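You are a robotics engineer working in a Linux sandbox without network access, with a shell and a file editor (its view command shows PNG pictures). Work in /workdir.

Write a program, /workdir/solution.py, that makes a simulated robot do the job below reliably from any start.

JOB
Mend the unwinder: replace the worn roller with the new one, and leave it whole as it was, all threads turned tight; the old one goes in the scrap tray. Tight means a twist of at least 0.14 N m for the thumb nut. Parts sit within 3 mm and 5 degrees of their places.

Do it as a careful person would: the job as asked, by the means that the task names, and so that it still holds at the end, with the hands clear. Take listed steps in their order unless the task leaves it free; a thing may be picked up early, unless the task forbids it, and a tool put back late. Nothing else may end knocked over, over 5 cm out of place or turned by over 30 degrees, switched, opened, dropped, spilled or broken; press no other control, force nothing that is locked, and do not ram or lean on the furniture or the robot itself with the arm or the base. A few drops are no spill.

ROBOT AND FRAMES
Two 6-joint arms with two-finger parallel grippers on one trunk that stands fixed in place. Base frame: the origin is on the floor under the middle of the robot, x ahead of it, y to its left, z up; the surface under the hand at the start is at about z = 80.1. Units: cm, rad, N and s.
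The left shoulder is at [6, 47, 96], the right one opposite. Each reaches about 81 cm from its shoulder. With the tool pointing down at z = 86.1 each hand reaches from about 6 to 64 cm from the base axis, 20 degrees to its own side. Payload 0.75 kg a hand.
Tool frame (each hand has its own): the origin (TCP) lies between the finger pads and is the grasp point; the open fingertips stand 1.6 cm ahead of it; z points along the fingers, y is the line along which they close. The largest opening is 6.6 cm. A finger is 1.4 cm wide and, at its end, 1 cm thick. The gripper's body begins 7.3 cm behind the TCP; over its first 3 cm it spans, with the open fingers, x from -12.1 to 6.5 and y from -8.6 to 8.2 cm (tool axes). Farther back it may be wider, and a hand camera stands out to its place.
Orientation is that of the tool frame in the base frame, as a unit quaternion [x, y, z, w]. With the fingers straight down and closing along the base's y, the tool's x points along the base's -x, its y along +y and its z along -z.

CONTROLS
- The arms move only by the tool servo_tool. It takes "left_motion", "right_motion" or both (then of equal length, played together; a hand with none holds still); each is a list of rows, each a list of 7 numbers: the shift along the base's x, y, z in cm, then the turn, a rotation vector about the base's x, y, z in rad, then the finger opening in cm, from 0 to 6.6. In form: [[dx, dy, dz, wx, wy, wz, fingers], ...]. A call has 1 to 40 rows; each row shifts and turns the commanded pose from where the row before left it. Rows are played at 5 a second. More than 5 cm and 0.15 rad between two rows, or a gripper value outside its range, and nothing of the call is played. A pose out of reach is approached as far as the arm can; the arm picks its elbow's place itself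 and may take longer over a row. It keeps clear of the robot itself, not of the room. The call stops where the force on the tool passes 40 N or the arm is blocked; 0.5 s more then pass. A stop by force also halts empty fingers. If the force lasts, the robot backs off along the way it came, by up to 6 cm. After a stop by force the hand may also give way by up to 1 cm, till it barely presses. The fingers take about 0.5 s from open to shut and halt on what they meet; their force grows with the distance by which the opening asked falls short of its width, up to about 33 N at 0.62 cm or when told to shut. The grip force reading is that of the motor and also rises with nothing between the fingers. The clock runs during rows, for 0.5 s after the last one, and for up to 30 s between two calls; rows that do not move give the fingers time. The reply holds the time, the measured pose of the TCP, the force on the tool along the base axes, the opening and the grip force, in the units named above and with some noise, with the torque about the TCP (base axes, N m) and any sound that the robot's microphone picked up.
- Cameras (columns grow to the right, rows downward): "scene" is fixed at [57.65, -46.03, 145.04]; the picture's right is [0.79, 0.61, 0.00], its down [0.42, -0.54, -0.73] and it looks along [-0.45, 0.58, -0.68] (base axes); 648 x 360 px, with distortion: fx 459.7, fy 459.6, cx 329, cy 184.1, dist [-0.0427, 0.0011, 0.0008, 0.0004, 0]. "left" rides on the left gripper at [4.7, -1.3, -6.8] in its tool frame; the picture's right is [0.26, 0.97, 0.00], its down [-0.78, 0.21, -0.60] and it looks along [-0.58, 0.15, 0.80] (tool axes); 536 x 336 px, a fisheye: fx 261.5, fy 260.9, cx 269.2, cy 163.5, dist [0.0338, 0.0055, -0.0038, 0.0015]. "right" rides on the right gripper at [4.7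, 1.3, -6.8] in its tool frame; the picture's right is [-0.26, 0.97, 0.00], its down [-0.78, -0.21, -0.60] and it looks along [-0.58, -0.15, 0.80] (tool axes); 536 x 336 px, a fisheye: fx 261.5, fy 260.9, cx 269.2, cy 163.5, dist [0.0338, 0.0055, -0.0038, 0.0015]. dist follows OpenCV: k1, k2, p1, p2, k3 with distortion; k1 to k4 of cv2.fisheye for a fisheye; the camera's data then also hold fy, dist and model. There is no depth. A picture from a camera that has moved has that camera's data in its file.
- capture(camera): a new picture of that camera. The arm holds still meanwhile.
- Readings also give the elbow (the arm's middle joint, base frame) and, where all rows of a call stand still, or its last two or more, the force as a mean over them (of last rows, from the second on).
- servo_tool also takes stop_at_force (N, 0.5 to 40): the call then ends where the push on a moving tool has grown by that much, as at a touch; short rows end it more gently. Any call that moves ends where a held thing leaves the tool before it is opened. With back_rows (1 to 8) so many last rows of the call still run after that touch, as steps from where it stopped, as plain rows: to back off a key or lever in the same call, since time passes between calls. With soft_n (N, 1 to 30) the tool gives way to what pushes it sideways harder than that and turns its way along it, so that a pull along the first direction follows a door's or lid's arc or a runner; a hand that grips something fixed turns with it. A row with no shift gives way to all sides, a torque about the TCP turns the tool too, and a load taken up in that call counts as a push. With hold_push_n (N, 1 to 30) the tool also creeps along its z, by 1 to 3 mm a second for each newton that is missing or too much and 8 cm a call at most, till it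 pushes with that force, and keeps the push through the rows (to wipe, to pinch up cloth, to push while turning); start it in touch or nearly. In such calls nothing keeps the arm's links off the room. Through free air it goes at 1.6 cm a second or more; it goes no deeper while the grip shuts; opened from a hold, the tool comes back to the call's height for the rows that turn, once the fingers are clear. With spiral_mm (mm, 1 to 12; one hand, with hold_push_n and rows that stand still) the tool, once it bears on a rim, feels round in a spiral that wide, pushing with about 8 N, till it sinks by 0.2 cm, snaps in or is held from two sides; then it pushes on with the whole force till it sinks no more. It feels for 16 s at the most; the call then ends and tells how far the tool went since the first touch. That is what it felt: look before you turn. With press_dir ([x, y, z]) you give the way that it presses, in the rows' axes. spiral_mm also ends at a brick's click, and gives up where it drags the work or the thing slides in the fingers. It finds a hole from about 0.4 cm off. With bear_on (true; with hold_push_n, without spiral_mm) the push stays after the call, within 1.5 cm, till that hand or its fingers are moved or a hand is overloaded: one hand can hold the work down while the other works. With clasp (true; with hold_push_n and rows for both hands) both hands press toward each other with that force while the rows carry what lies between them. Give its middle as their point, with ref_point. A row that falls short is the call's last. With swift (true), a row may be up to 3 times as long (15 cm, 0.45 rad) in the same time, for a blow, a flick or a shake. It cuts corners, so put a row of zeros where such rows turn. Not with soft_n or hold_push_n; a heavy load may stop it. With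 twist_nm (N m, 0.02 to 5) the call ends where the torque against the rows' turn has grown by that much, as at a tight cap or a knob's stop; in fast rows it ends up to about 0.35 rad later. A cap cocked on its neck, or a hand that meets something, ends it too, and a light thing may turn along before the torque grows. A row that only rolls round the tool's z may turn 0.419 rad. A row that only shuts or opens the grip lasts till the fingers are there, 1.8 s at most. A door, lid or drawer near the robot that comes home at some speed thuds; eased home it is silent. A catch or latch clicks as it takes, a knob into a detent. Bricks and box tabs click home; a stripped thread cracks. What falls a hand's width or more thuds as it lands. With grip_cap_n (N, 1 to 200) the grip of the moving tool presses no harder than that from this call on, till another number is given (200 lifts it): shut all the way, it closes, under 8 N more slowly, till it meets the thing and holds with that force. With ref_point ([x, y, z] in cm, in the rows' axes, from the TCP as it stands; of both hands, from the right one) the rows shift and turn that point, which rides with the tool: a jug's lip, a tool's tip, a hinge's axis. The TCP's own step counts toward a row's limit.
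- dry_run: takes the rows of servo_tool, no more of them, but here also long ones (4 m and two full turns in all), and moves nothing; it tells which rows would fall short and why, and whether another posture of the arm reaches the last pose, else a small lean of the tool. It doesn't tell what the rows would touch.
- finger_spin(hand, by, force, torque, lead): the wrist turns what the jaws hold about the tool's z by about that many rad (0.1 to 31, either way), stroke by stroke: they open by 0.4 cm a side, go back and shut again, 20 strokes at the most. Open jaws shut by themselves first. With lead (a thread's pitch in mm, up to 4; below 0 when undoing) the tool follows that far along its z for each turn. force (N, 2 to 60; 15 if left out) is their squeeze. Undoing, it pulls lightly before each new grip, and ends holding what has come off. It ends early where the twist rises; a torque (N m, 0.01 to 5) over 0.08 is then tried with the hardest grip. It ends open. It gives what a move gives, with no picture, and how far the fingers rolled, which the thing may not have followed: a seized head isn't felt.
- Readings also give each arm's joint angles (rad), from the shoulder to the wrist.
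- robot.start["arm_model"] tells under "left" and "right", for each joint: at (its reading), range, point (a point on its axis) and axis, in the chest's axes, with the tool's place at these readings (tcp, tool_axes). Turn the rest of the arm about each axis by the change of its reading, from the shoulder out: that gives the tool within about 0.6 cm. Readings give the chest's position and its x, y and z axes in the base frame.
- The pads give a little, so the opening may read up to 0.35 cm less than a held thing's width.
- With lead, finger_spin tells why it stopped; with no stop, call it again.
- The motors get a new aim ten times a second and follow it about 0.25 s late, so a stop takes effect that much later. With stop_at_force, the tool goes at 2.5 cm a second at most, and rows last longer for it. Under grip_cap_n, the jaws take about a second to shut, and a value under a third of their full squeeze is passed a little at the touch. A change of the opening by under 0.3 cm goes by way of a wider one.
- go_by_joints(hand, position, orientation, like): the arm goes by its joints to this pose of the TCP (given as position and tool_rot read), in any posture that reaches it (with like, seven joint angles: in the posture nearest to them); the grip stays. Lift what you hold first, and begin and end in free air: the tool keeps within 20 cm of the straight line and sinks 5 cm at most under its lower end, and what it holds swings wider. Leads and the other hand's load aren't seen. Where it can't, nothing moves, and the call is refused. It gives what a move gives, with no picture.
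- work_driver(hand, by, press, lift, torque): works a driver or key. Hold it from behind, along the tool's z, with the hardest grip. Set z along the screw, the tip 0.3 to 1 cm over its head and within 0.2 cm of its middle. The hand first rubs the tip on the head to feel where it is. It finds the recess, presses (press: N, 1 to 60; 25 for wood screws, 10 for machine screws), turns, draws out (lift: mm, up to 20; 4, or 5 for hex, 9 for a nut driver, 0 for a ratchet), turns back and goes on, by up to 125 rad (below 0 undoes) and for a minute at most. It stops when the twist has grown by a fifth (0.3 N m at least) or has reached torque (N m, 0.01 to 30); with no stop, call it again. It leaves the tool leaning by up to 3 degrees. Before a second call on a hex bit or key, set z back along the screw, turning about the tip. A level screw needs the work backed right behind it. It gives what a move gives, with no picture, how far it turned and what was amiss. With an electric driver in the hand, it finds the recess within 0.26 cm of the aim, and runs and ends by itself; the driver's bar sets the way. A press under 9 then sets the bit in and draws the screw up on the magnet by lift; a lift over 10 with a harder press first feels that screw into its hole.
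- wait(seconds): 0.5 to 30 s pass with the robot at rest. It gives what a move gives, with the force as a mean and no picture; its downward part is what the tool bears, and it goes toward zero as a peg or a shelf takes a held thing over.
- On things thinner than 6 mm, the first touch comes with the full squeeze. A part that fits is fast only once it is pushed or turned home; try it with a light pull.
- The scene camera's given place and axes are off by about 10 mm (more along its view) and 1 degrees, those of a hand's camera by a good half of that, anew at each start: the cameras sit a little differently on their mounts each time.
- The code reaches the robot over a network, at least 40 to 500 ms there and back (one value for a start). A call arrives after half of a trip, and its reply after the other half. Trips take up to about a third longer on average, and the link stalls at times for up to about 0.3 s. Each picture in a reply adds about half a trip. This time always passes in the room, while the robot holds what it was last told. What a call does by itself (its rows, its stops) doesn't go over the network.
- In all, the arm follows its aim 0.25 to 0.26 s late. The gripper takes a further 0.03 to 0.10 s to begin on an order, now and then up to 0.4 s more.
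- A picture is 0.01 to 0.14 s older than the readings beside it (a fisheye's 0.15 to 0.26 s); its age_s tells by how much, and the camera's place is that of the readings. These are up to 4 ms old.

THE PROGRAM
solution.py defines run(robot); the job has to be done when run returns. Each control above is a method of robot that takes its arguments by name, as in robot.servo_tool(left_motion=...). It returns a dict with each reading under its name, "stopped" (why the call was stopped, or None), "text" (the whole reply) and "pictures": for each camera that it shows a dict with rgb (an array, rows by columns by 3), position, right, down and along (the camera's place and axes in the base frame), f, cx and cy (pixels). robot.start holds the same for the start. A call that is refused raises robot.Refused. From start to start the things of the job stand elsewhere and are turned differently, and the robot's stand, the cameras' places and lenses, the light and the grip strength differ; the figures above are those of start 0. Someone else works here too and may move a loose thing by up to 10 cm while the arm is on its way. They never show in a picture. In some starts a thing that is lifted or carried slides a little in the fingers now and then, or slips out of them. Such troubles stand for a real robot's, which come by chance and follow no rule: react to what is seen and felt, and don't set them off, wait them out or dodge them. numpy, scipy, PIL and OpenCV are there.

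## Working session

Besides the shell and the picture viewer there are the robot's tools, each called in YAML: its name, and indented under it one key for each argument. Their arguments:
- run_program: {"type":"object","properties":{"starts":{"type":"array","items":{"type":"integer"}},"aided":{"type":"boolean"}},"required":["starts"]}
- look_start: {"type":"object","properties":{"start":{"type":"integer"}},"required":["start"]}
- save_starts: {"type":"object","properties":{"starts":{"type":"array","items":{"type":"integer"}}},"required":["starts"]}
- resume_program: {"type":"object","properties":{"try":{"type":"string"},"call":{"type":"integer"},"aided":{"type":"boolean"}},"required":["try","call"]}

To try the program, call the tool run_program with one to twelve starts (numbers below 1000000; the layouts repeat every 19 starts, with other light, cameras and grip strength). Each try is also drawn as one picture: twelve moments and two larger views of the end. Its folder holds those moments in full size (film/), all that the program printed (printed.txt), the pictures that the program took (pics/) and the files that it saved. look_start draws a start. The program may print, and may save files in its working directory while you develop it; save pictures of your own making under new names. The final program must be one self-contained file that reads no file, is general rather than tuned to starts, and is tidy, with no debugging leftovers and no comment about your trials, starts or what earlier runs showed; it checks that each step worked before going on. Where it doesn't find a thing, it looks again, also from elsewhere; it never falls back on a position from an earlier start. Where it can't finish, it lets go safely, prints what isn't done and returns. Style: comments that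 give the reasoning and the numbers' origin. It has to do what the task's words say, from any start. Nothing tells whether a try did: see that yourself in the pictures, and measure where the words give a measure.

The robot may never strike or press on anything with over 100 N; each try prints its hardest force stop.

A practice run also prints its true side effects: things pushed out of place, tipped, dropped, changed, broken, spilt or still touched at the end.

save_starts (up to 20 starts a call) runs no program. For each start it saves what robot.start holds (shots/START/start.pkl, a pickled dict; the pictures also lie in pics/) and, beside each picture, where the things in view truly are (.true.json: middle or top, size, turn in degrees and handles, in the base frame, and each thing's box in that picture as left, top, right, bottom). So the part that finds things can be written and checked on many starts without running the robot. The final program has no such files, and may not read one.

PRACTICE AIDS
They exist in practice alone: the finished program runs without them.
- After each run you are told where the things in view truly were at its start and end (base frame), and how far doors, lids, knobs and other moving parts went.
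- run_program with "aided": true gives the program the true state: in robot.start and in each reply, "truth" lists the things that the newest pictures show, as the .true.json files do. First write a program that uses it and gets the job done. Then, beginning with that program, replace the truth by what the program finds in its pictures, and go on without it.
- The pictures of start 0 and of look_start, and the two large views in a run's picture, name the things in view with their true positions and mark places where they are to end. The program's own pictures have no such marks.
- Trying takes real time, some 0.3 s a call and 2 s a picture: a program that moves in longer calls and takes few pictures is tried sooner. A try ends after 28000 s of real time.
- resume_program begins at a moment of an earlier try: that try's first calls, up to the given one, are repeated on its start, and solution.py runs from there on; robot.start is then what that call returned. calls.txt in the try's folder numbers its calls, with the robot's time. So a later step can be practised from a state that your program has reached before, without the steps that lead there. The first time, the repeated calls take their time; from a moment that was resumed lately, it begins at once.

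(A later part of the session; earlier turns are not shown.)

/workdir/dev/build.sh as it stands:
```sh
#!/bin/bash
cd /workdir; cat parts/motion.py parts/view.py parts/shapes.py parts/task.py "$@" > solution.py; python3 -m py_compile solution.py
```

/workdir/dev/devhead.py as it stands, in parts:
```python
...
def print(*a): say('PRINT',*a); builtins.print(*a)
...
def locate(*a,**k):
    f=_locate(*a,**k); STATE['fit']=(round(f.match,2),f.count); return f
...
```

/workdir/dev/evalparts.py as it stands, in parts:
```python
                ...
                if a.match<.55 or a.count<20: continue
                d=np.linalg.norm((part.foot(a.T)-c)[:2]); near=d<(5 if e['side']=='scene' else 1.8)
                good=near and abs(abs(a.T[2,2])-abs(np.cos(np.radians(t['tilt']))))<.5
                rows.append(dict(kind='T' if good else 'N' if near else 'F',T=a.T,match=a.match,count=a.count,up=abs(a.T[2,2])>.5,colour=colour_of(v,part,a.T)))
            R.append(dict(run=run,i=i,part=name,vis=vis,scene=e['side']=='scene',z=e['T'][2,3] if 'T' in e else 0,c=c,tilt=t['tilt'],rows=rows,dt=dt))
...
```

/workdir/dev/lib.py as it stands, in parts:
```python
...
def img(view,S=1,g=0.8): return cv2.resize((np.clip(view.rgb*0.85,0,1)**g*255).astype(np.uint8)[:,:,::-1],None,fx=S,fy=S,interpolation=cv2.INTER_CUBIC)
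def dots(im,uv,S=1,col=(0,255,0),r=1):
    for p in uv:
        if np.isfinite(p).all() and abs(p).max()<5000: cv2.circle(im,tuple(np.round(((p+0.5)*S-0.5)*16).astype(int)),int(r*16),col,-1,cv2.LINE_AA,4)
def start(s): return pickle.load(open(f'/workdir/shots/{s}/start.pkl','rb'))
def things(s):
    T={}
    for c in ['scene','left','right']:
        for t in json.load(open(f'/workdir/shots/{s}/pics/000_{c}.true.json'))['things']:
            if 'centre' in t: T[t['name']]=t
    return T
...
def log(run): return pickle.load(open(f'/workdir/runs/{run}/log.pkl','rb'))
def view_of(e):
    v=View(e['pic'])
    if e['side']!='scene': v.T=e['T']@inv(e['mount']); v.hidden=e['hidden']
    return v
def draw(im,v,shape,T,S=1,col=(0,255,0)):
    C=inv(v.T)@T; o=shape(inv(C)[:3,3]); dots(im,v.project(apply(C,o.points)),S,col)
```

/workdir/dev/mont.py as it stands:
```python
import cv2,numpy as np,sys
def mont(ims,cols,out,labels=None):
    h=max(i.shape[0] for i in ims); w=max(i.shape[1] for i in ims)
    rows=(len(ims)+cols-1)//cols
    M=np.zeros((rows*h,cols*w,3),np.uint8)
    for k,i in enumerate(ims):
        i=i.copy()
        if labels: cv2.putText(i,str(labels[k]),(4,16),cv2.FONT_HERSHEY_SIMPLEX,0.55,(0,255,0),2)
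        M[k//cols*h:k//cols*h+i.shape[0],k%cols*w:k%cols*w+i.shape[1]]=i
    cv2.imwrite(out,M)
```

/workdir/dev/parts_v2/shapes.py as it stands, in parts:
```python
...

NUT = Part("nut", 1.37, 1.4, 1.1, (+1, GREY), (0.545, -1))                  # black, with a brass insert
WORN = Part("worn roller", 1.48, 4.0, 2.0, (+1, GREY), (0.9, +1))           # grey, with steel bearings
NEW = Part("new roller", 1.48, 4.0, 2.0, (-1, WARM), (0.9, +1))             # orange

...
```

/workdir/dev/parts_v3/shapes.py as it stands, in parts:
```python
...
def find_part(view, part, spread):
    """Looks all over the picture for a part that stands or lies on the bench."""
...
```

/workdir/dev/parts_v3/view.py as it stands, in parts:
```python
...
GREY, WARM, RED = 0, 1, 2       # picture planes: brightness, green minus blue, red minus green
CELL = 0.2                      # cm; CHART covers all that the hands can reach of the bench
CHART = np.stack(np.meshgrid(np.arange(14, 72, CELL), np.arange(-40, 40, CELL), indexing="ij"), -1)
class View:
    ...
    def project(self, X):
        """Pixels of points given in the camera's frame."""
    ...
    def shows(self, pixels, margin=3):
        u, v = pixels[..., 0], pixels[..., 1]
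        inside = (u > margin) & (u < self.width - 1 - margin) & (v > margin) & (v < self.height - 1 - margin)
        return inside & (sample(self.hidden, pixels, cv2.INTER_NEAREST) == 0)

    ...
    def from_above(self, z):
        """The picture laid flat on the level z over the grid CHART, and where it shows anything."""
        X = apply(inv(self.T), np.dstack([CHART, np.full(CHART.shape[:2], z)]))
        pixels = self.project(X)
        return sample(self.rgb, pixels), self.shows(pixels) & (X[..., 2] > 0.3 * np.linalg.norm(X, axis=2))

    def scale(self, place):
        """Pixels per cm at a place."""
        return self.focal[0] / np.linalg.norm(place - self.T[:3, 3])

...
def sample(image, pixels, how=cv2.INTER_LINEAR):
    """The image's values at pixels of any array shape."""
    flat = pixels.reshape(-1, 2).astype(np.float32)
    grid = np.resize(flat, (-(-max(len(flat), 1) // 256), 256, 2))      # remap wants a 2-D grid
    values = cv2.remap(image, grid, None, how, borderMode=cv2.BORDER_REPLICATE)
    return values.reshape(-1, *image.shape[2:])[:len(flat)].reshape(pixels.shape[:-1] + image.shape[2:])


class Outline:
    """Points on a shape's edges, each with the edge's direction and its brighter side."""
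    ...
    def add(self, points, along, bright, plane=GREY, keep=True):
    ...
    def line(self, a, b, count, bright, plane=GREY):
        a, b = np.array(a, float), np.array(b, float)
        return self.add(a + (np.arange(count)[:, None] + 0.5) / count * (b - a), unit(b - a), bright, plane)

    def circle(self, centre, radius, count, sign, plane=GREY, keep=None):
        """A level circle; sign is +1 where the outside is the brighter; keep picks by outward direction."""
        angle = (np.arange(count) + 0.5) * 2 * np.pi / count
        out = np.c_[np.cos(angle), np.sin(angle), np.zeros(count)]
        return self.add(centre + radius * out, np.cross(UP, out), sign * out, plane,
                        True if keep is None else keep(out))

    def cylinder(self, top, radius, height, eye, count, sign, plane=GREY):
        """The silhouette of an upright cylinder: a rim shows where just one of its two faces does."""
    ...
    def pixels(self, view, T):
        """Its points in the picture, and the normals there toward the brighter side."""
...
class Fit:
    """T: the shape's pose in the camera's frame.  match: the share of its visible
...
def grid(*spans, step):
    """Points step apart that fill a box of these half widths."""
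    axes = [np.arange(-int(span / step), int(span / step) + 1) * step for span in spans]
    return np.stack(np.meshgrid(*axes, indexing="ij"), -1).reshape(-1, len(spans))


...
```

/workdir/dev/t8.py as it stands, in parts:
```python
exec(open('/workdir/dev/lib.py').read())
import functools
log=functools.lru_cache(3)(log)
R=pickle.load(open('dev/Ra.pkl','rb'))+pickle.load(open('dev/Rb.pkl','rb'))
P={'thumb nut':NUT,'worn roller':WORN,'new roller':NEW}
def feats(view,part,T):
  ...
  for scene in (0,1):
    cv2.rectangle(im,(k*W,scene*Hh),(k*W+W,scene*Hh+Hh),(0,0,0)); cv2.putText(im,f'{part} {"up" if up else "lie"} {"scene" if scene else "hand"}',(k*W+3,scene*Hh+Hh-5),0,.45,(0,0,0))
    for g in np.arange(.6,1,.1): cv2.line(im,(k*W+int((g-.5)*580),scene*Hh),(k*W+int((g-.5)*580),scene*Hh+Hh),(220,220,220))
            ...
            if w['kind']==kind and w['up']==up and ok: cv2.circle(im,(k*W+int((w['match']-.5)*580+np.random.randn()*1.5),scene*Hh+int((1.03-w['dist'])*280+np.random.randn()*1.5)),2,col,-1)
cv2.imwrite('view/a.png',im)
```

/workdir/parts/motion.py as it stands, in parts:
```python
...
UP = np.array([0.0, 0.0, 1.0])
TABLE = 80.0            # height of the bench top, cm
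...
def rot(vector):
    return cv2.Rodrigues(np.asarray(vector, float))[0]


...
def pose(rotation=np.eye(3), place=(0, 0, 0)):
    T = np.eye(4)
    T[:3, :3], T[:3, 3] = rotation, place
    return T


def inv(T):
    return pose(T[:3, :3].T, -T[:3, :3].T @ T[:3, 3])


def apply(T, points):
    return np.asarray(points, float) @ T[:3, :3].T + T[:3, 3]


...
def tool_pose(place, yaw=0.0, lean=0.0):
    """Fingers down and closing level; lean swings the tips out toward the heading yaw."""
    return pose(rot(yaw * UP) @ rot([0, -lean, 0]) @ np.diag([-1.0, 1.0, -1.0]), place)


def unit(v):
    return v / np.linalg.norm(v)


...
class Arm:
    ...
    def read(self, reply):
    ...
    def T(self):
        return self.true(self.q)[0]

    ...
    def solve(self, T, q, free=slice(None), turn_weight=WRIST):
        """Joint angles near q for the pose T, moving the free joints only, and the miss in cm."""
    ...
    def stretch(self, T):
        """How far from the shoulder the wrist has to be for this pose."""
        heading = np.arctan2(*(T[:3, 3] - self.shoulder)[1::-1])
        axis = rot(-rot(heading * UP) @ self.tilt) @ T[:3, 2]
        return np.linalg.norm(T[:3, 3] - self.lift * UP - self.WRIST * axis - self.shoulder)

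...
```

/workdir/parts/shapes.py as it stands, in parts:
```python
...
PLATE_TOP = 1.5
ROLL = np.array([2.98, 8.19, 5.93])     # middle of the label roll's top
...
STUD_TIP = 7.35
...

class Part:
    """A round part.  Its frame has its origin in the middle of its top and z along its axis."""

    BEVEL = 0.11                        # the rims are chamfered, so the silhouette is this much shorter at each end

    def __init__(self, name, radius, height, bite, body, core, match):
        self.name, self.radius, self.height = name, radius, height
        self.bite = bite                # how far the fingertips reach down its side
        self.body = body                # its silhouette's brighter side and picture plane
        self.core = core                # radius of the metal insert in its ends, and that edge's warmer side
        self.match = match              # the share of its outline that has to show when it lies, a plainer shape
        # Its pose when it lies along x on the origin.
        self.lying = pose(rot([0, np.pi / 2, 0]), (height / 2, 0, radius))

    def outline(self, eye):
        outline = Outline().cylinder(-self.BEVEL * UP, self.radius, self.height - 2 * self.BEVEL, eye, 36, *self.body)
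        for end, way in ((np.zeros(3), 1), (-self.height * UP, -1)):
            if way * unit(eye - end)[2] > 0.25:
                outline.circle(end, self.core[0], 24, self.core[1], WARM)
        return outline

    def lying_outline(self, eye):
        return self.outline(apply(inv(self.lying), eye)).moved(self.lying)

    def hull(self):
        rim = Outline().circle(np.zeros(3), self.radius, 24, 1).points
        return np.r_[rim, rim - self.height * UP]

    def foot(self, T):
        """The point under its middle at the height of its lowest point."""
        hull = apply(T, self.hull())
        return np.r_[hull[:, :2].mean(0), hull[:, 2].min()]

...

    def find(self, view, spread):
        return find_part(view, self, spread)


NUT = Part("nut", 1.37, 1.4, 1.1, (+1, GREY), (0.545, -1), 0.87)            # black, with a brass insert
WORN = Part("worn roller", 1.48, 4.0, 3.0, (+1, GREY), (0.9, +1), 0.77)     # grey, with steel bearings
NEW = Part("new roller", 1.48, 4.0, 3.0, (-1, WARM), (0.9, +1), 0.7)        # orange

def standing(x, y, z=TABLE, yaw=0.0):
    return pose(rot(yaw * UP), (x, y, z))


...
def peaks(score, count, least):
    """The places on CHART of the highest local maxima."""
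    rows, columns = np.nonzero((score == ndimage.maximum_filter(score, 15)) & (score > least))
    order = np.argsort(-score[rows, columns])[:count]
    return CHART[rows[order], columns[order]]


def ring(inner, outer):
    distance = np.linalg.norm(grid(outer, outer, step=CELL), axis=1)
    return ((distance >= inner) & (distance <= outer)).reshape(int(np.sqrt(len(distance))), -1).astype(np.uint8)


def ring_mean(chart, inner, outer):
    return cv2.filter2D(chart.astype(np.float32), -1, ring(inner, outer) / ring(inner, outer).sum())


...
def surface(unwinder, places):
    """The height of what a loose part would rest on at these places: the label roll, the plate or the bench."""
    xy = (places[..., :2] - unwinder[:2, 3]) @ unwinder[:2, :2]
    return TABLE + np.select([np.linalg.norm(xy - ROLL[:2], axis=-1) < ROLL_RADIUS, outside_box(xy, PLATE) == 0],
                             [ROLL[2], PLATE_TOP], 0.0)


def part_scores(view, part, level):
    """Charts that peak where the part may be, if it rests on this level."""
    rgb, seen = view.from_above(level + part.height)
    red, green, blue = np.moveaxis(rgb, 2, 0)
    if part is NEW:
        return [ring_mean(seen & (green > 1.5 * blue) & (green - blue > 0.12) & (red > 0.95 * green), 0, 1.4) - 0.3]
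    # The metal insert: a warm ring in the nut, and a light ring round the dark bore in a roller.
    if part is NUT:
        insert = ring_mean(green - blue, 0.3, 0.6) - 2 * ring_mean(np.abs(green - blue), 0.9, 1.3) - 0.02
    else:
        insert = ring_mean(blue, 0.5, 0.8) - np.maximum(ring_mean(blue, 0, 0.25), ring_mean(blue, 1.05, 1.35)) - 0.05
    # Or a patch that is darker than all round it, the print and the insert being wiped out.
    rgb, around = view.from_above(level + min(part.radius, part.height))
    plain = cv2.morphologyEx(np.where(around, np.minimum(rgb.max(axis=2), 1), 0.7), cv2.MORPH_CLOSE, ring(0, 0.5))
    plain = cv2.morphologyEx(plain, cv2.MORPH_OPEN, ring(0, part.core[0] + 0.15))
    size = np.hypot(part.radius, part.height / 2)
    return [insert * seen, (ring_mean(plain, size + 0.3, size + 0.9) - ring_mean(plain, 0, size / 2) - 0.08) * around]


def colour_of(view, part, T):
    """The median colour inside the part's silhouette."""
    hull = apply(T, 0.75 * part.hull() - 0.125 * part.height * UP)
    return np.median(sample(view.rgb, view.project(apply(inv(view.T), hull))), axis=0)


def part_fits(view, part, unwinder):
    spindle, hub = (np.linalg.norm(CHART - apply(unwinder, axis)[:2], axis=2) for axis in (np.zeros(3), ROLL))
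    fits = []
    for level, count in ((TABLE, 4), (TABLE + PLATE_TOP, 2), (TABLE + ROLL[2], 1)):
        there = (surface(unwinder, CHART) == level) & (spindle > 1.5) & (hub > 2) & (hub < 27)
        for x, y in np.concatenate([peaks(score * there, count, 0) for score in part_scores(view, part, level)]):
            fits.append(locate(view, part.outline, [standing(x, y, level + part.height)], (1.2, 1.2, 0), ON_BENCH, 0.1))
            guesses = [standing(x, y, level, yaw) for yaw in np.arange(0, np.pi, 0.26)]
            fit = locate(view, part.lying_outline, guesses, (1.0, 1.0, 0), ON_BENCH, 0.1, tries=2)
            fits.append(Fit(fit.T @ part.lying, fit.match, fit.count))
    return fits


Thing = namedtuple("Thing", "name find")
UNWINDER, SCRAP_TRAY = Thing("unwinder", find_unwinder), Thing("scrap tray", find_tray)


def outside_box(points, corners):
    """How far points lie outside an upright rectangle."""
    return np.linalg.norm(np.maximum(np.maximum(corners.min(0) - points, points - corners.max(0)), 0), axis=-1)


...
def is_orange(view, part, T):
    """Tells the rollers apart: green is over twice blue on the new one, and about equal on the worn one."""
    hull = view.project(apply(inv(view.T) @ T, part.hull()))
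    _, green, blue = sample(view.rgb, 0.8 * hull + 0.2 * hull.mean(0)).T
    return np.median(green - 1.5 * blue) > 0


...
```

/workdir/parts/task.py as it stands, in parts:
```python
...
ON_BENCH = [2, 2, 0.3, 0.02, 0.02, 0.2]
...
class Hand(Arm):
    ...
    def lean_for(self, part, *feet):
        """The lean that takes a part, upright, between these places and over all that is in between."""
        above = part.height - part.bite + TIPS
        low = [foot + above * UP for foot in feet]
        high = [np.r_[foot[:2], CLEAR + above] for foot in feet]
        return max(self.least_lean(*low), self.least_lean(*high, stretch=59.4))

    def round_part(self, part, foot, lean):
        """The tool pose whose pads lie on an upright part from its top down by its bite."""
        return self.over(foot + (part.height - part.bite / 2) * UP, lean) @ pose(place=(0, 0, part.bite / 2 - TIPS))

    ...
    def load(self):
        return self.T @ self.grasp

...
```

View /workdir/start0/pics/000_scene.png

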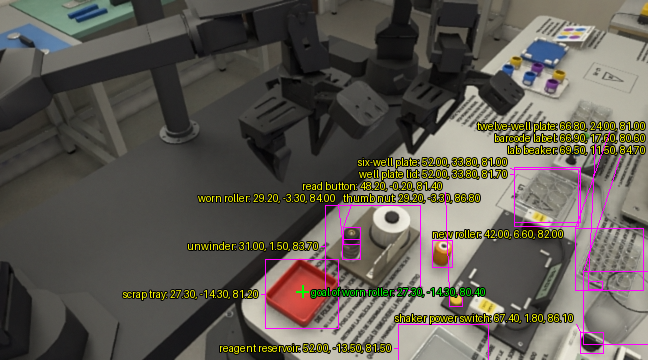

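```bash
cd /workdir; python3 - <<'E'
import re
p='parts/shapes.py'; s=open(p).read()
a=s.index('class Part:'); b=s.index('    def lying_outline')
s=s[:a]+'''class Part:
    """A round part.  Its frame has its origin in the middle of its top and z along its axis."""

    BEVEL = 0.11                        # the rims are chamfered, so the silhouette is this much shorter at each end

    def __init__(self, name, radius, height, bite, body, core):
        self.name, self.radius, self.height = name, radius, height
        self.bite = bite                # how far the fingertips reach down its side
        self.body = body                # its silhouette's brighter side and picture plane
        self.core = core                # radius of the metal insert in its ends, and that edge's warmer side
        # Its pose when it lies along x on the origin.
        self.lying = pose(rot([0, np.pi / 2, 0]), (height / 2, 0, radius))

    def silhouette(self, eye, *edge):
        return Outline().cylinder(-self.BEVEL * UP, self.radius, self.height - 2 * self.BEVEL, eye, 36, *edge)

    def outline(self, eye):
        outline = self.silhouette(eye, *self.body)
        for end, way in ((np.zeros(3), 1), (-self.height * UP, -1)):
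            if way * unit(eye - end)[2] > 0.25:
                outline.circle(end, self.core[0], 24, self.core[1], WARM)
        return outline

'''+s[b:]
s=s.replace('''
    def find(self, view, spread):
        return find_part(view, self, spread)
''','')
s=s.replace('''(0.545, -1), 0.87)            # black''','''(0.545, -1))                # black''').replace('''(0.9, +1), 0.77)     # grey''','''(0.9, +1))         # grey''').replace('''(0.9, +1), 0.7)        # orange''','''(0.9, +1))           # orange''')
a=s.index('def part_scores'); b=s.index('def outside_box')
s=s[:a]+'''def part_scores(view, part, level):
    """Charts that peak where the part may be, if it rests on this level."""
    rgb, seen = view.from_above(level + min(part.radius, part.height))
    if part is NEW:
        red, green, blue = np.moveaxis(rgb, 2, 0)
        orange = seen & (green > 1.5 * blue) & (green - blue > 0.12) & (red > 0.95 * green)
        return [cv2.GaussianBlur(ring_mean(orange, 0, 1.6), (0, 0), 1.0 / CELL) - 0.2]
    # A patch that is darker than all round it, the print and the insert being wiped out.
    plain = cv2.morphologyEx(np.where(seen, np.minimum(rgb.max(axis=2), 1), 0.7), cv2.MORPH_CLOSE, ring(0, 0.5))
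    plain = cv2.morphologyEx(plain, cv2.MORPH_OPEN, ring(0, part.core[0] + 0.15))
    size = np.hypot(part.radius, part.height / 2)
    patch = (ring_mean(plain, size + 0.3, size + 0.9) - ring_mean(plain, 0, size / 2) - 0.08) * seen
    # Or the metal insert in its top: a warm ring in the nut, and a light ring round the dark bore in a roller.
    rgb, seen = view.from_above(level + part.height)
    _, green, blue = np.moveaxis(rgb, 2, 0)
    if part is NUT:
        insert = ring_mean(green - blue, 0.3, 0.6) - 2 * ring_mean(np.abs(green - blue), 0.9, 1.3) - 0.02
    else:
        insert = ring_mean(blue, 0.5, 0.8) - np.maximum(ring_mean(blue, 0, 0.25), ring_mean(blue, 1.05, 1.35)) - 0.05
    return [patch, insert * seen]


def filling(view, part, T):
    """The colour just inside the part's silhouette, and the share of it that is that colour inside and lighter outside."""
    seen = inv(view.T) @ T
    at, out = part.silhouette(inv(seen)[:3, 3], +1).pixels(view, seen)
    out *= view.scale(T[:3, 3])
    inside = sample(view.rgb, at - 0.35 * out)
    outside = sample(view.rgb, at + np.array([0.25, 0.5, 0.75])[:, None, None] * out)
    colour = np.median(inside, axis=0)
    plain, distinct = np.abs(inside - colour).max(1) < 0.15, (outside - colour).max((0, 2)) > 0.2
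    return colour, np.mean(plain & distinct & view.shows(at))


def part_fits(view, part, unwinder):
    spindle, hub = (np.linalg.norm(CHART - apply(unwinder, axis)[:2], axis=2) for axis in (np.zeros(3), ROLL))
    fits = []
    for level, count in ((TABLE, 4), (TABLE + PLATE_TOP, 2), (TABLE + ROLL[2], 1)):
        there = (surface(unwinder, CHART) == level) & (spindle > 1.5) & (hub > 2) & (hub < 30)
        for x, y in np.concatenate([peaks(score * there, count, 0) for score in part_scores(view, part, level)]):
            fits.append(locate(view, part.outline, [standing(x, y, level + part.height)], (1.4, 1.4, 0), ON_BENCH, 0.1))
            guesses = [standing(x, y, level, yaw) for yaw in np.arange(0, np.pi, 0.26)]
            fit = locate(view, part.lying_outline, guesses, (1.0, 1.0, 0), ON_BENCH, 0.1, tries=2)
            fits.append(Fit(fit.T @ part.lying, fit.match, fit.count))
    return fits


'''+s[b:]
open(p,'w').write(s)

s=open('dev/evalparts.py').read()
s=s.replace("colour=colour_of(v,part,a.T)))","**dict(zip(('colour','share'),filling(v,part,a.T))),orange=is_orange(v,part,a.T),level=part.foot(a.T)[2]))")
s=s.replace("near=d<(5 if e['side']=='scene' else 1.8)","near=d<(5 if e['side']=='scene' else 0.5+0.09*np.linalg.norm(c-v.T[:3,3]))")
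open('dev/evalparts.py','w').write(s)
E
export OMP_NUM_THREADS=1; ls runs | tr '\n' ' '; (python3 dev/evalparts.py a $(cd runs; ls -d 022_*) > /tmp/a.log 2>&1 &  python3 dev/evalparts.py b $(cd runs; ls -d 021_*) > /tmp/b.log 2>&1; wait); cat /tmp/a.log /tmp/b.log
```

```text
002_start0 003_start0 004_start0 005_start0 006_start0 007_start19 007_start4 008_start0 008_start25 008_start30 008_start9 009_start0 010_start0 011_start0 011_start2 012_start0 012_start2 013_start1 013_start9 014_start1 015_start1 015_start18 015_start2 015_start9 016_start1 017_start1 018_start0 018_start12 018_start13 018_start14 018_start2 018_start4 018_start7 018_start8 019_start14 019_start2 019_start31 019_start38 020_start60 020_start61 020_start62 020_start64 020_start65 020_start66 020_start68 020_start69 020_start70 020_start73 020_start74 020_start75 021_start64 021_start65 021_start75 021_start76 021_start77 021_start78 021_start79 021_start80 021_start81 021_start82 021_start83 021_start86 022_start87 022_start88 022_start89 022_start90 022_start91 022_start92 022_start93 022_start94 022_start95 022_start96 
```

```bash
cd /workdir; cat > dev/t9.py <<'E'
exec(open('/workdir/dev/lib.py').read())
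R=pickle.load(open('dev/Ra.pkl','rb'))+pickle.load(open('dev/Rb.pkl','rb'))
W=Hh=280; im=np.full((2*Hh,6*W,3),255,np.uint8)
for k,(part,up) in enumerate([(p,u) for p in ('thumb nut','worn roller','new roller') for u in (True,False)]):
  for scene in (0,1):
    cv2.rectangle(im,(k*W,scene*Hh),(k*W+W,scene*Hh+Hh),(0,0,0)); cv2.putText(im,f'{part} {"up" if up else "lie"} {"scene" if scene else "hand"}',(k*W+3,scene*Hh+Hh-5),0,.45,(0,0,0))
    for g in np.arange(.6,1,.1): cv2.line(im,(k*W+int((g-.5)*540),scene*Hh),(k*W+int((g-.5)*540),scene*Hh+Hh),(220,220,220))
    for g in np.arange(.2,1,.2): cv2.line(im,(k*W,scene*Hh+int((1.03-g)*260)),(k*W+W,scene*Hh+int((1.03-g)*260)),(220,220,220))
    for kind,col in (('F',(0,0,255)),('N',(255,150,0)),('T',(0,170,0))):
      for r in R:
        if r['part']!=part or r['scene']!=scene or (part=='worn roller' and abs(r['c'][2]-82.4)<.05 and kind!='F'): continue
        for w in r['rows']:
            g=w['colour'].mean(); ok=w['count']>=30 and (w['orange'] if part=='new roller' else np.ptp(w['colour'])<.25 and (g<.55 if part=='thumb nut' else .3<g<.85))
            if w['kind']==kind and w['up']==up and ok: cv2.circle(im,(k*W+int((w['match']-.5)*540+np.random.randn()*1.5),scene*Hh+int((1.03-w['share'])*260+np.random.randn()*1.5)),2,col,-1)
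cv2.imwrite('view/a.png',im)
E
python3 dev/t9.py
```

```text
(no output)
```

View /workdir/view/a.png

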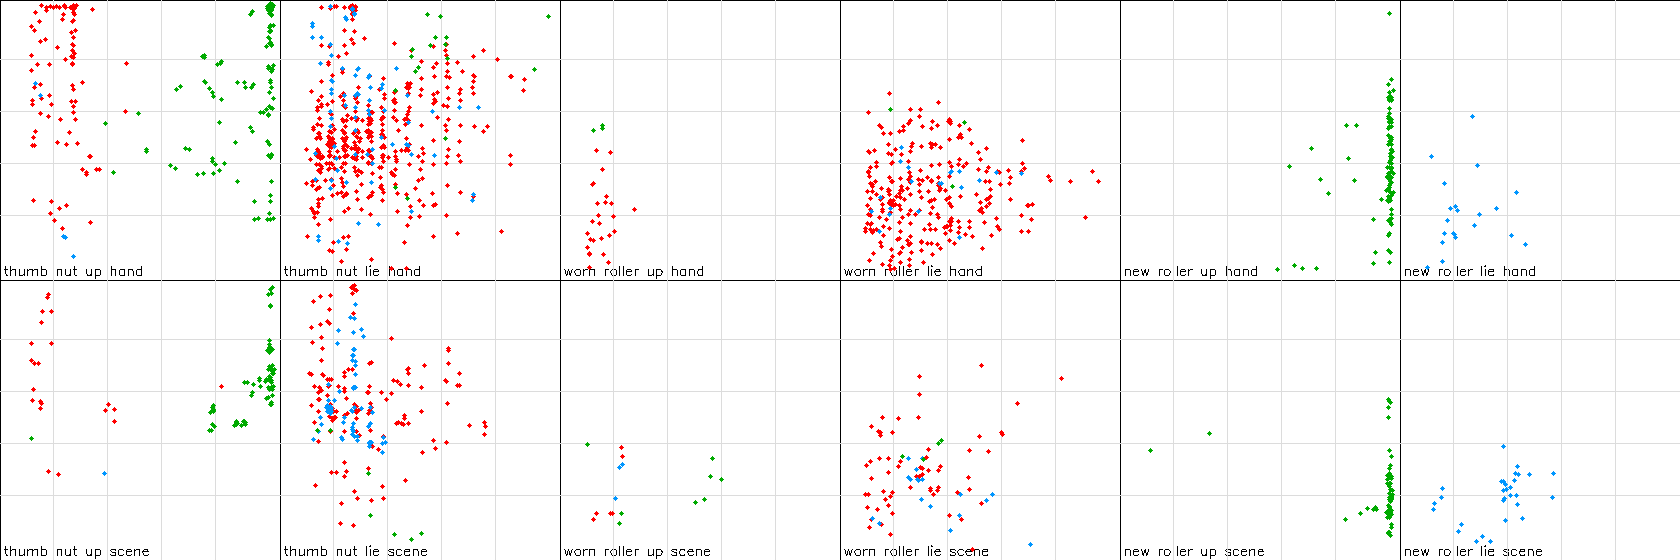

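```bash
cd /workdir; cat > dev/t10.py <<'E'
exec(open('/workdir/dev/lib.py').read())
R=pickle.load(open('dev/Ra.pkl','rb'))+pickle.load(open('dev/Rb.pkl','rb'))
P={'thumb nut':NUT,'worn roller':WORN,'new roller':NEW}
sel=[]
for r in R:
    if r['scene']: continue
    seen=set()
    for w in sorted(r['rows'],key=lambda w:-w['match']-w['share']):
        g=w['colour'].mean(); part=r['part']
        ok=w['count']>=30 and part!='new roller' and np.ptp(w['colour'])<.25 and (g<.55 if part=='thumb nut' else .3<g<.85)
        if not ok or w['kind'] in seen: continue
        if part=='thumb nut': take=(not w['up'] and w['match']+w['share']>1.6) or (w['up'] and w['kind']=='F' and w['match']>.7)
        else: take=(w['kind']=='T' and abs(r['c'][2]-82.4)>.05) or (w['kind']=='F' and w['match']+w['share']>1.3)
        if take: sel.append((r,w)); seen.add(w['kind'])
print(len(sel)); ims=[]; lab=[]
import functools; log=functools.lru_cache(2)(log)
for r,w in sel[:48]:
    e=log(r['run'])[r['i']]; v=view_of(e); p=P[r['part']]; im=img(v,2); draw(im,v,p.outline,w['T'],2,(0,255,0) if w['kind']=='T' else (0,0,255))
    c=(v.project(apply(inv(v.T)@w['T'],-p.height/2*UP))*2).astype(int); im=cv2.copyMakeBorder(im,90,90,90,90,0)[max(c[1],0):max(c[1],0)+180,max(c[0],0):max(c[0],0)+180]
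    im=cv2.resize(im,(180,180)); d=np.linalg.norm((w['T']-e['unw'])[:2,3])
    cv2.putText(im,f"{r['part'][:3]} {w['match']:.2f} {w['share']:.2f} d{d:.0f} z{r['z']:.0f}",(2,175),0,.42,(255,0,0)); ims.append(im)
while len(ims)%8: ims.append(ims[0]*0)
cv2.imwrite('view/a.png',np.vstack([np.hstack(ims[i:i+8]) for i in range(0,len(ims),8)]))
E
python3 dev/t10.py
```

```text
53
```

View /workdir/view/a.png

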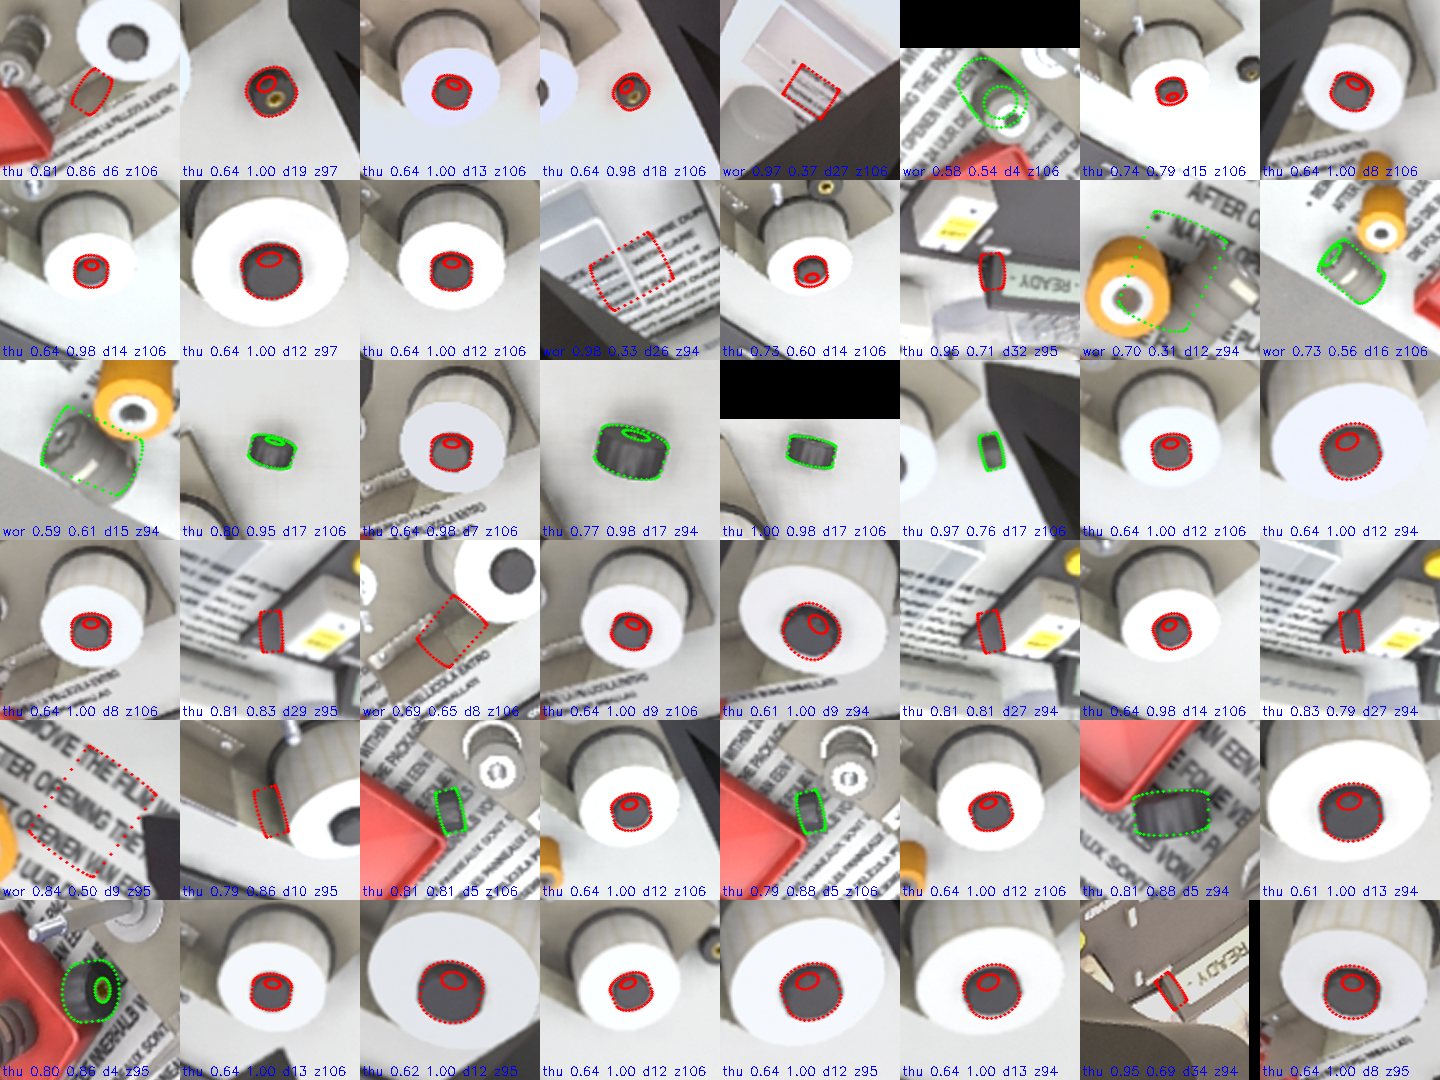

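```bash
cd /workdir; for d in runs/021_* runs/022_* runs/020_*; do awk -v d=${d##*/} '/> put_on/{on=1;min=999;mm=9;next} on&&/grasp/{for(i=1;i<=NF;i++) if($i=="lean") l=$(i+1)} on&&/sight/{s=$0; gsub(/[(),]/," ",s); split(s,a," "); side=a[5]; if(a[7]<min)min=a[7]; if(a[6]<mm)mm=a[6]} on&&/^ ?> /&&!/put_on/{printf "%s %s l=%.2f n=%d m=%s | ", (c++?"":d),side,l,min,mm; on=0} END{print ""}' $d/out.txt; done | grep . ; python3 - <<'E'
exec(open('/workdir/dev/lib.py').read())
L=log('021_start76'); ims=[]
for i in (1,2):
    e=L[i]; v=view_of(e); im=img(v,2)
    g=np.array([[x,y,z] for x in (4,5,6,7) for y in (-2,0,2) for z in (1.5,)])
    dots(im,v.project(apply(inv(v.T)@e['unw'],g)),2,(0,0,255),2); ims.append(im)
for r in ('021_start76','021_start81'):
  L=log(r)
  for e in L:
    if e['side']!='scene' and e['T'][2,3]>105:
        v=view_of(e); im=img(v,4); dots(im,v.project(apply(inv(v.T)@e['unw'],g)),4,(0,0,255),2)
        c=(v.project(apply(inv(v.T)@e['unw'],[2,4,0]))*4).astype(int); ims.append(cv2.copyMakeBorder(im,336,336,536,536,0)[c[1]:c[1]+672,c[0]:c[0]+1072]); break
cv2.imwrite('view/a.png',cv2.resize(np.vstack([np.hstack(ims[:2]),np.hstack(ims[2:4])]),None,fx=.7,fy=.7,interpolation=cv2.INTER_AREA))
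E
```

```text
021_start64 r l=0.00 n=88 m=0.84 |  r l=0.26 n=98 m=0.79 | 
021_start65 l l=-0.01 n=128 m=0.75 |  l l=-0.03 n=130 m=0.73 | 
021_start75 l l=0.38 n=67 m=0.94 |  l l=-0.01 n=122 m=0.94 | 
021_start76 l l=-0.01 n=109 m=0.93 |  r l=0.00 n=95 m=0.91 | 
021_start77 r l=0.01 n=84 m=0.85 |  l l=0.16 n=96 m=0.96 | 
021_start78 r l=0.05 n=68 m=0.84 |  l l=0.30 n=96 m=0.91 | 
021_start79 r l=0.00 n=73 m=0.86 |  l l=0.13 n=99 m=0.94 | 
021_start80 l l=-0.01 n=126 m=0.87 |  l l=-0.04 n=121 m=0.82 | 
021_start81 l l=0.11 n=102 m=0.94 |  l l=-0.01 n=115 m=0.95 | 
021_start82 r l=0.00 n=76 m=0.82 |  l l=-0.01 n=93 m=0.92 | 
021_start83 r l=-0.00 n=84 m=0.89 |  l l=0.23 n=90 m=0.96 | 
021_start86 r l=0.00 n=83 m=0.89 |  l l=-0.02 n=109 m=0.96 | 
022_start94  l=0.44 n=999 m=9 | 
020_start60 r l=-0.01 n=91 m=0.88 |  l l=0.13 n=98 m=0.94 | 
020_start61 l l=0.00 n=131 m=0.95 |  l l=-0.02 n=132 m=0.96 | 
020_start62 l l=0.12 n=93 m=0.91 |  l l=0.01 n=105 m=0.93 | 
020_start65 l l=-0.03 n=126 m=0.73 | 
020_start66 r l=-0.01 n=93 m=0.91 |  l l=-0.01 n=101 m=0.93 | 
020_start68 r l=-0.00 n=89 m=0.92 |  l l=0.00 n=77 m=0.95 | 
020_start69 l l=0.28 n=66 m=0.93 |  l l=-0.01 n=101 m=0.93 | 
020_start70 r l=0.01 n=92 m=0.92 |  l l=-0.04 n=100 m=0.94 | 
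020_start73 r l=0.07 n=96 m=0.91 |  l l=0.29 n=86 m=0.95 | 
020_start74 r l=0.09 n=78 m=0.84 |  l l=-0.01 n=115 m=0.94 | 
```

View /workdir/view/a.png

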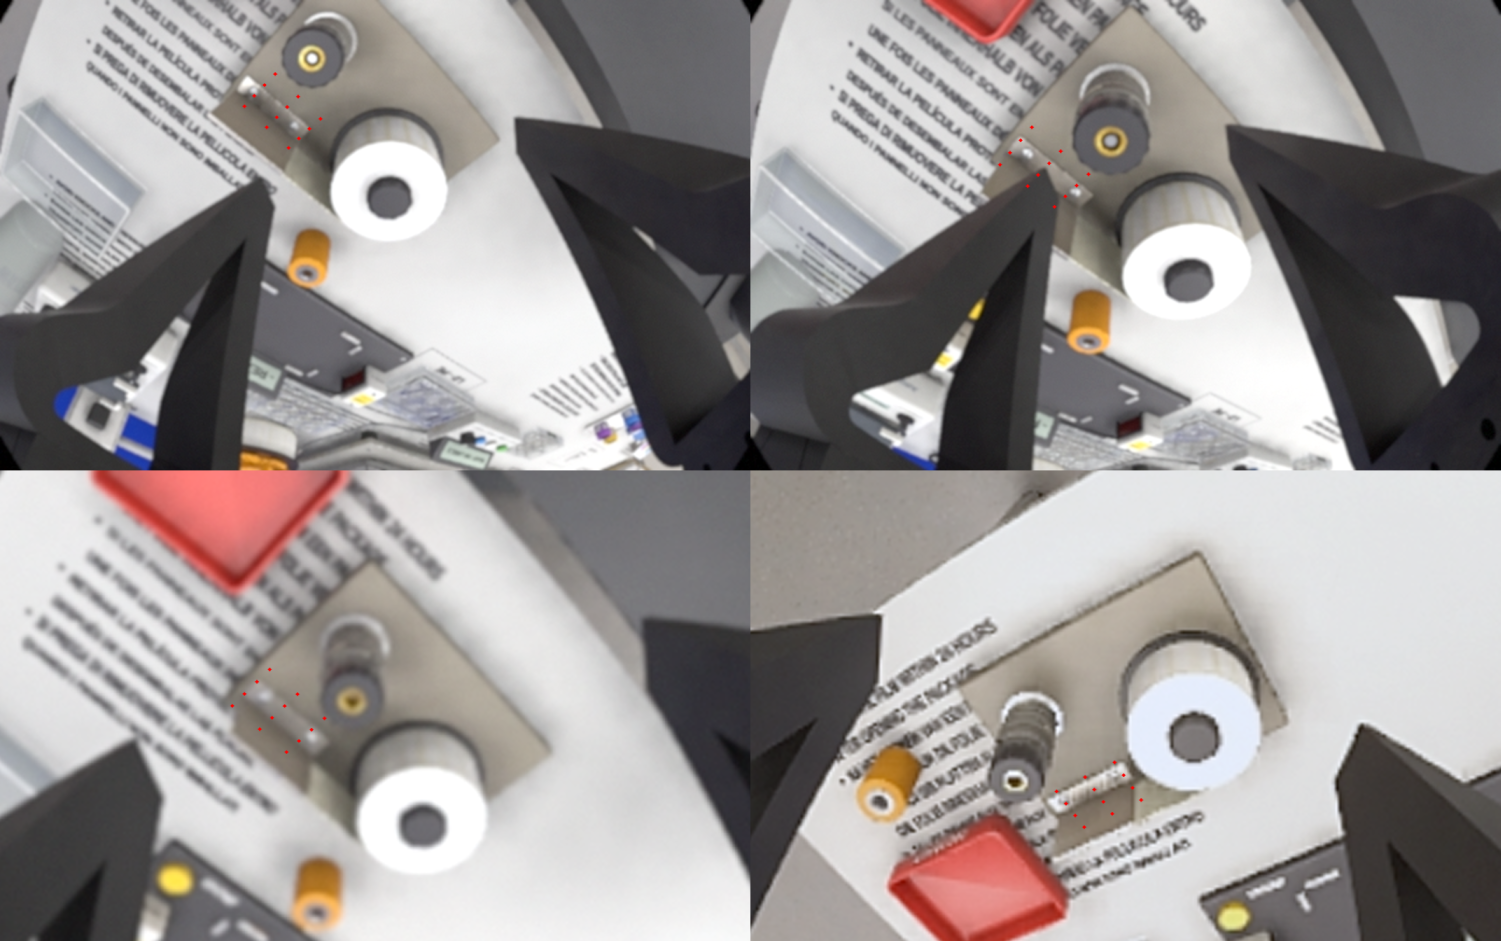

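```bash
cd /workdir; ls shots | sort -n | tr '\n' ' '; cat > dev/t11.py <<'E'
exec(open('/workdir/dev/lib.py').read())
class Rb: pass
BODY=np.insert(grid(9.3,8.4,step=0.7)+[-2.8,-0.2],2,-7.3,axis=1)
for s in range(19):
    try: st=start(s)
    except Exception: continue
    r=Rb(); r.start=st; H=[Hand(r,x) for x in ('left','right')]; T=things(s)
    u=T['unwinder']; nut=np.array(T['thumb nut']['centre']); c=np.array(u['centre'])
    yaw=np.arctan2(*(c-nut)[1::-1])-np.arctan2(4.8,1.8); U=standing(*nut[:2],TABLE,yaw)
    new=np.r_[T['new roller']['centre'][:2],TABLE]; tray=np.r_[T['scrap tray']['centre'][:2],TABLE]
    out=[]
    for h in H:
        l=h.lean_for(NEW,new,apply(U,STUD_TIP*UP)); P=apply(inv(U)@h.round_part(NEW,new,l),BODY)
        top=np.where(np.linalg.norm(P[:,:2]-ROLL[:2],axis=1)<3.5,6.5,np.where(np.linalg.norm(P[:,:2],axis=1)<0.8,7.35,0))
        out.append(f"{h.side[0]} new {l:.2f} clr {np.min(P[:,2]-top):.1f} sp {h.lean_for(NUT,apply(U,STUD_TIP*UP)):.2f} tray {h.lean_for(WORN,tray,apply(U,2*UP)):.2f}")
    print(s,nut[:2],round(np.degrees(yaw)),'new',apply(inv(U),new)[:2].round(1),'tray',apply(inv(U),tray)[:2].round(1),' | '.join(out))
E
python3 dev/t11.py
```

```text
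0 1 2 3 4 5 6 7 8 9 10 11 12 13 14 15 16 17 18 0 [29.2 -3.3] 0 new [12.8  9.9] tray [ -1.9 -11. ] l new 0.00 clr 3.4 sp 0.00 tray 0.38 | r new 0.38 clr 0.5 sp 0.00 tray 0.00
1 [39.2 -3.3] 0 new [-4.9 -6.8] tray [ 6.6 -9.8] l new 0.32 clr 1.5 sp 0.18 tray 0.76 | r new 0.00 clr 2.5 sp 0.00 tray 0.00
2 [44.2 -3.3] 0 new [ -5.9 -10.4] tray [  2.5 -13.5] l new 0.58 clr 5.2 sp 0.32 tray 1.00 | r new 0.08 clr 3.5 sp 0.06 tray 0.06
3 [39.2 -3.3] 0 new [ -0.4 -12.6] tray [  8.8 -10.7] l new 0.70 clr 4.1 sp 0.18 tray 0.90 | r new 0.00 clr 2.5 sp 0.00 tray 0.00
4 [39.2  6.7] 0 new [-5.  -6.9] tray [  4.6 -14.1] l new 0.00 clr 2.5 sp 0.00 tray 0.46 | r new 0.32 clr 5.7 sp 0.32 tray 0.30
5 [39.2  6.7] 0 new [-1.1 -9.9] tray [  8.8 -10.7] l new 0.12 clr 1.7 sp 0.00 tray 0.44 | r new 0.32 clr 5.7 sp 0.32 tray 0.30
6 [34.2  1.7] 0 new [ -2.4 -14.3] tray [  8.8 -10.7] l new 0.38 clr 7.0 sp 0.00 tray 0.50 | r new 0.00 clr 9.9 sp 0.00 tray 0.00
7 [34.2 -8.3] 0 new [-0.1 -7.9] tray [  8.8 -10.7] l new 0.60 clr -1.1 sp 0.26 tray 1.00 | r new 0.00 clr 2.5 sp 0.00 tray 0.00
8 [39.2 11.7] 0 new [-1.7 -6.4] tray [  8.8 -10.7] l new 0.00 clr 2.5 sp 0.00 tray 0.26 | r new 0.54 clr 5.6 sp 0.52 tray 0.52
9 [29.2  1.7] 0 new [ -4.1 -12.9] tray [  8.8 -10.7] l new 0.20 clr 8.5 sp 0.00 tray 0.36 | r new 0.00 clr 9.9 sp 0.00 tray 0.00
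10 [34.2  1.7] 0 new [ -3.2 -10.6] tray [ 6.7 -9.8] l new 0.20 clr 1.2 sp 0.00 tray 0.40 | r new 0.00 clr 2.5 sp 0.00 tray 0.00
11 [29.2  1.7] 0 new [-6.1 -8. ] tray [  4.5 -11.2] l new 0.00 clr 2.5 sp 0.00 tray 0.30 | r new 0.00 clr 2.5 sp 0.00 tray 0.00
12 [44.2  6.7] 0 new [13.6  4.5] tray [  0.7 -12.8] l new 0.30 clr 1.2 sp 0.00 tray 0.44 | r new 1.00 clr -1.2 sp 0.46 tray 0.44
13 [29.2  1.7] 0 new [ -4.4 -11.8] tray [  8.8 -10.7] l new 0.16 clr 8.8 sp 0.00 tray 0.36 | r new 0.00 clr 2.5 sp 0.00 tray 0.00
14 [39.2 11.7] 0 new [ -3.8 -11.5] tray [  8.8 -10.7] l new 0.00 clr 9.9 sp 0.00 tray 0.26 | r new 0.54 clr 5.6 sp 0.52 tray 0.52
15 [34.2 -3.3] 0 new [  0.4 -14.1] tray [  8.8 -10.7] l new 0.68 clr 4.3 sp 0.04 tray 0.72 | r new 0.00 clr 9.9 sp 0.00 tray 0.00
16 [44.2 -3.3] 0 new [ -4.5 -12. ] tray [  8.8 -10.7] l new 0.68 clr 4.3 sp 0.32 tray 1.00 | r new 0.08 clr 3.5 sp 0.06 tray 0.06
17 [39.2  1.7] 0 new [-3.4 -6.7] tray [  8.8 -10.7] l new 0.14 clr 2.0 sp 0.00 tray 0.64 | r new 0.12 clr 3.4 sp 0.10 tray 0.10
18 [44.2  6.7] 0 new [ -0.9 -11.9] tray [  8.8 -10.7] l new 0.34 clr 0.0 sp 0.00 tray 0.60 | r new 0.46 clr 6.3 sp 0.46 tray 0.44
```

```bash
cd /workdir; python3 - <<'E'
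exec(open('/workdir/dev/lib.py').read())
st=start(0)
for s in ('left','right'): print(st['arm_model'][s]['range'],st['arm_model'][s]['at'])
class Rb: pass
r=Rb(); r.start=st; h=Hand(r,'left')
for d in (32,40,48,55):
  for z in (82,92):
    o=[]
    for lean,sw in ((0,0),(-.3,0),(-.5,0),(.85,0),(-.3,1.5),(-.3,3)):
        p=h.shoulder+d*unit(np.array([1,-1,0.])); p[2]=z
        T=tool_pose(p,-np.pi/4+sw,lean); q=h.q
        for k in np.linspace(0,1,8): q,m=h.solve(tool_pose(p,-np.pi/4+sw*k,lean*k),q)
        o.append(f'{q[2:5].round(2)} st{h.stretch(T):.0f}')
    print(d,z,*o)
E
grep -h RESULT runs/022_*/out.txt | sed 's/  */ /g' | cut -c1-100
```

```text
[[-3.05433, 3.05433], [-1.81514, 1.22173], [0.0, 0.0], [0.03491, 3.10669], [-3.05433, 3.05433], [-1.8326, 2.19911], [-3.05433, 3.05433]] [0.93427, 0.43337, 0.0, 1.07652, 0.00017, 1.64532, 0.93235]
[[-3.05433, 3.05433], [-1.81514, 1.22173], [0.0, 0.0], [0.03491, 3.10669], [-3.05433, 3.05433], [-1.8326, 2.19911], [-3.05433, 3.05433]] [1.04144, 0.16005, 0.0, 1.31284, 0.00244, 1.67813, 1.03865]
32 82 [2.2  0.   0.74] st33 [1.97 0.   1.11] st38 [1.82 0.   1.34] st42 [ 2.77  0.   -0.65] st17 [2.17 0.4  0.84] st33 [2.43 0.16 0.33] st27
32 92 [2.07 0.   1.08] st36 [1.86 0.   1.41] st41 [1.72 0.   1.61] st44 [ 2.69  0.   -0.06] st19 [2.06 0.32 1.15] st36 [2.29 0.08 0.73] st30
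40 82 [1.88 0.   0.87] st40 [1.6  0.   1.27] st46 [1.41 0.   1.53] st50 [ 2.49  0.   -0.48] st25 [1.84 0.36 0.96] st41 [2.12 0.11 0.45] st35
40 92 [1.76 0.   1.16] st43 [1.49 0.   1.53] st48 [1.31 0.   1.77] st51 [ 2.43  0.   -0.06] st27 [1.73 0.31 1.23] st44 [2.01 0.07 0.77] st37
48 82 [1.49 0.   1.04] st48 [1.13 0.   1.5 ] st54 [0.82 0.   1.82] st58 [ 2.19  0.   -0.31] st33 [1.45 0.33 1.12] st49 [1.78 0.09 0.59] st42
48 92 [1.36 0.   1.3 ] st51 [0.98 0.   1.75] st56 [0.63 0.   2.08] st59 [ 2.14 -0.01  0.01] st34 [1.33 0.3  1.36] st51 [1.67 0.06 0.87] st45
55 82 [1.04 0.   1.26] st55 [0.23 0.   1.93] st61 [0.12 0.   2.15] st65 [ 1.89  0.   -0.16] st40 [0.98 0.31 1.33] st56 [1.43 0.07 0.75] st49
55 92 [0.86 0.   1.52] st57 [0.31 0.   2.05] st63 [0.07 0.   2.33] st66 [ 1.85 -0.    0.11] st41 [0.81 0.3  1.58] st58 [1.31 0.06 1.01] st51
RESULT nut rel [-0.91 17.74 0.7 ] tilt 0 yaw 94.0 scene 19
RESULT worn roller rel [ 0.3 -4.95 2. ] tilt 0 yaw -98.0 scene 29
RESULT new roller rel [ -4.6 -16.55 2. ] tilt 0 yaw 89.0 scene 37
RESULT nut rel [-1.49 17.84 0.7 ] tilt 0 yaw 117.0 scene 20
RESULT worn roller rel [ 0.05 -0.08 4. ] tilt 0 yaw -91.0 scene 29
RESULT new roller rel [10.69 3.53 2. ] tilt 0 yaw -167.0 scene 41
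RESULT nut rel [-1.55 4.8 2.3 ] tilt 0 yaw 112.0 scene 19
RESULT worn roller rel [ 9.22 -10.7 2.4 ] tilt 0 yaw -105.0 scene 34
RESULT new roller rel [ -4.58 -11.9 2. ] tilt 0 yaw -13.0 scene 44
RESULT nut rel [-0.72 0.23 6.8 ] tilt 0 yaw -90.0 scene 4
RESULT nut rel [-0.58 0.5 7.4 ] tilt 0 yaw 109.0 scene 19
RESULT worn roller rel [ -0.52 -10.32 1.5 ] tilt 90 yaw -107.0 scene 44
RESULT new roller rel [ -2.02 -10.02 2. ] tilt 0 yaw -65.0 scene 54
RESULT nut rel [ 0.38 16.56 1.4 ] tilt 90 yaw 51.0 scene 21
RESULT worn roller rel [-0.11 0.56 4. ] tilt 0 yaw 98.0 scene 30
RESULT new roller rel [ -7.19 -33.12 -78. ] tilt 180 yaw 174.0 scene 49
RESULT nut rel [-3.11 17.77 0.7 ] tilt 0 yaw 124.0 scene 21
RESULT worn roller rel [0.17 0.12 4. ] tilt 0 yaw -93.0 scene 31
RESULT new roller rel [-3.09 -6.79 2. ] tilt 0 yaw 70.0 scene 50
RESULT nut rel [-3.23 17.83 0.7 ] tilt 0 yaw 115.0 scene 20
RESULT worn roller rel [ 0.38 -0.25 4. ] tilt 0 yaw -90.0 scene 30
RESULT new roller rel [-2.69 -9.24 2. ] tilt 0 yaw -87.0 scene 54
RESULT nut rel [ 0.79 -4.78 1.4 ] tilt 90 yaw 141.0 scene 19
RESULT worn roller rel [-0.11 0.3 4. ] tilt 0 yaw -85.0 scene 31
RESULT new roller rel [ 9. 17.02 2. ] tilt 0 yaw -76.0 scene 48
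RESULT nut rel [-1.08 14.04 0.7 ] tilt 0 yaw 114.0 scene 21
RESULT worn roller rel [ 1.68 -1.02 3.6 ] tilt 0 yaw -97.0 scene 32
RESULT new roller rel [-1.82 -0.92 3.6 ] tilt 0 yaw -140.0 scene 42
```

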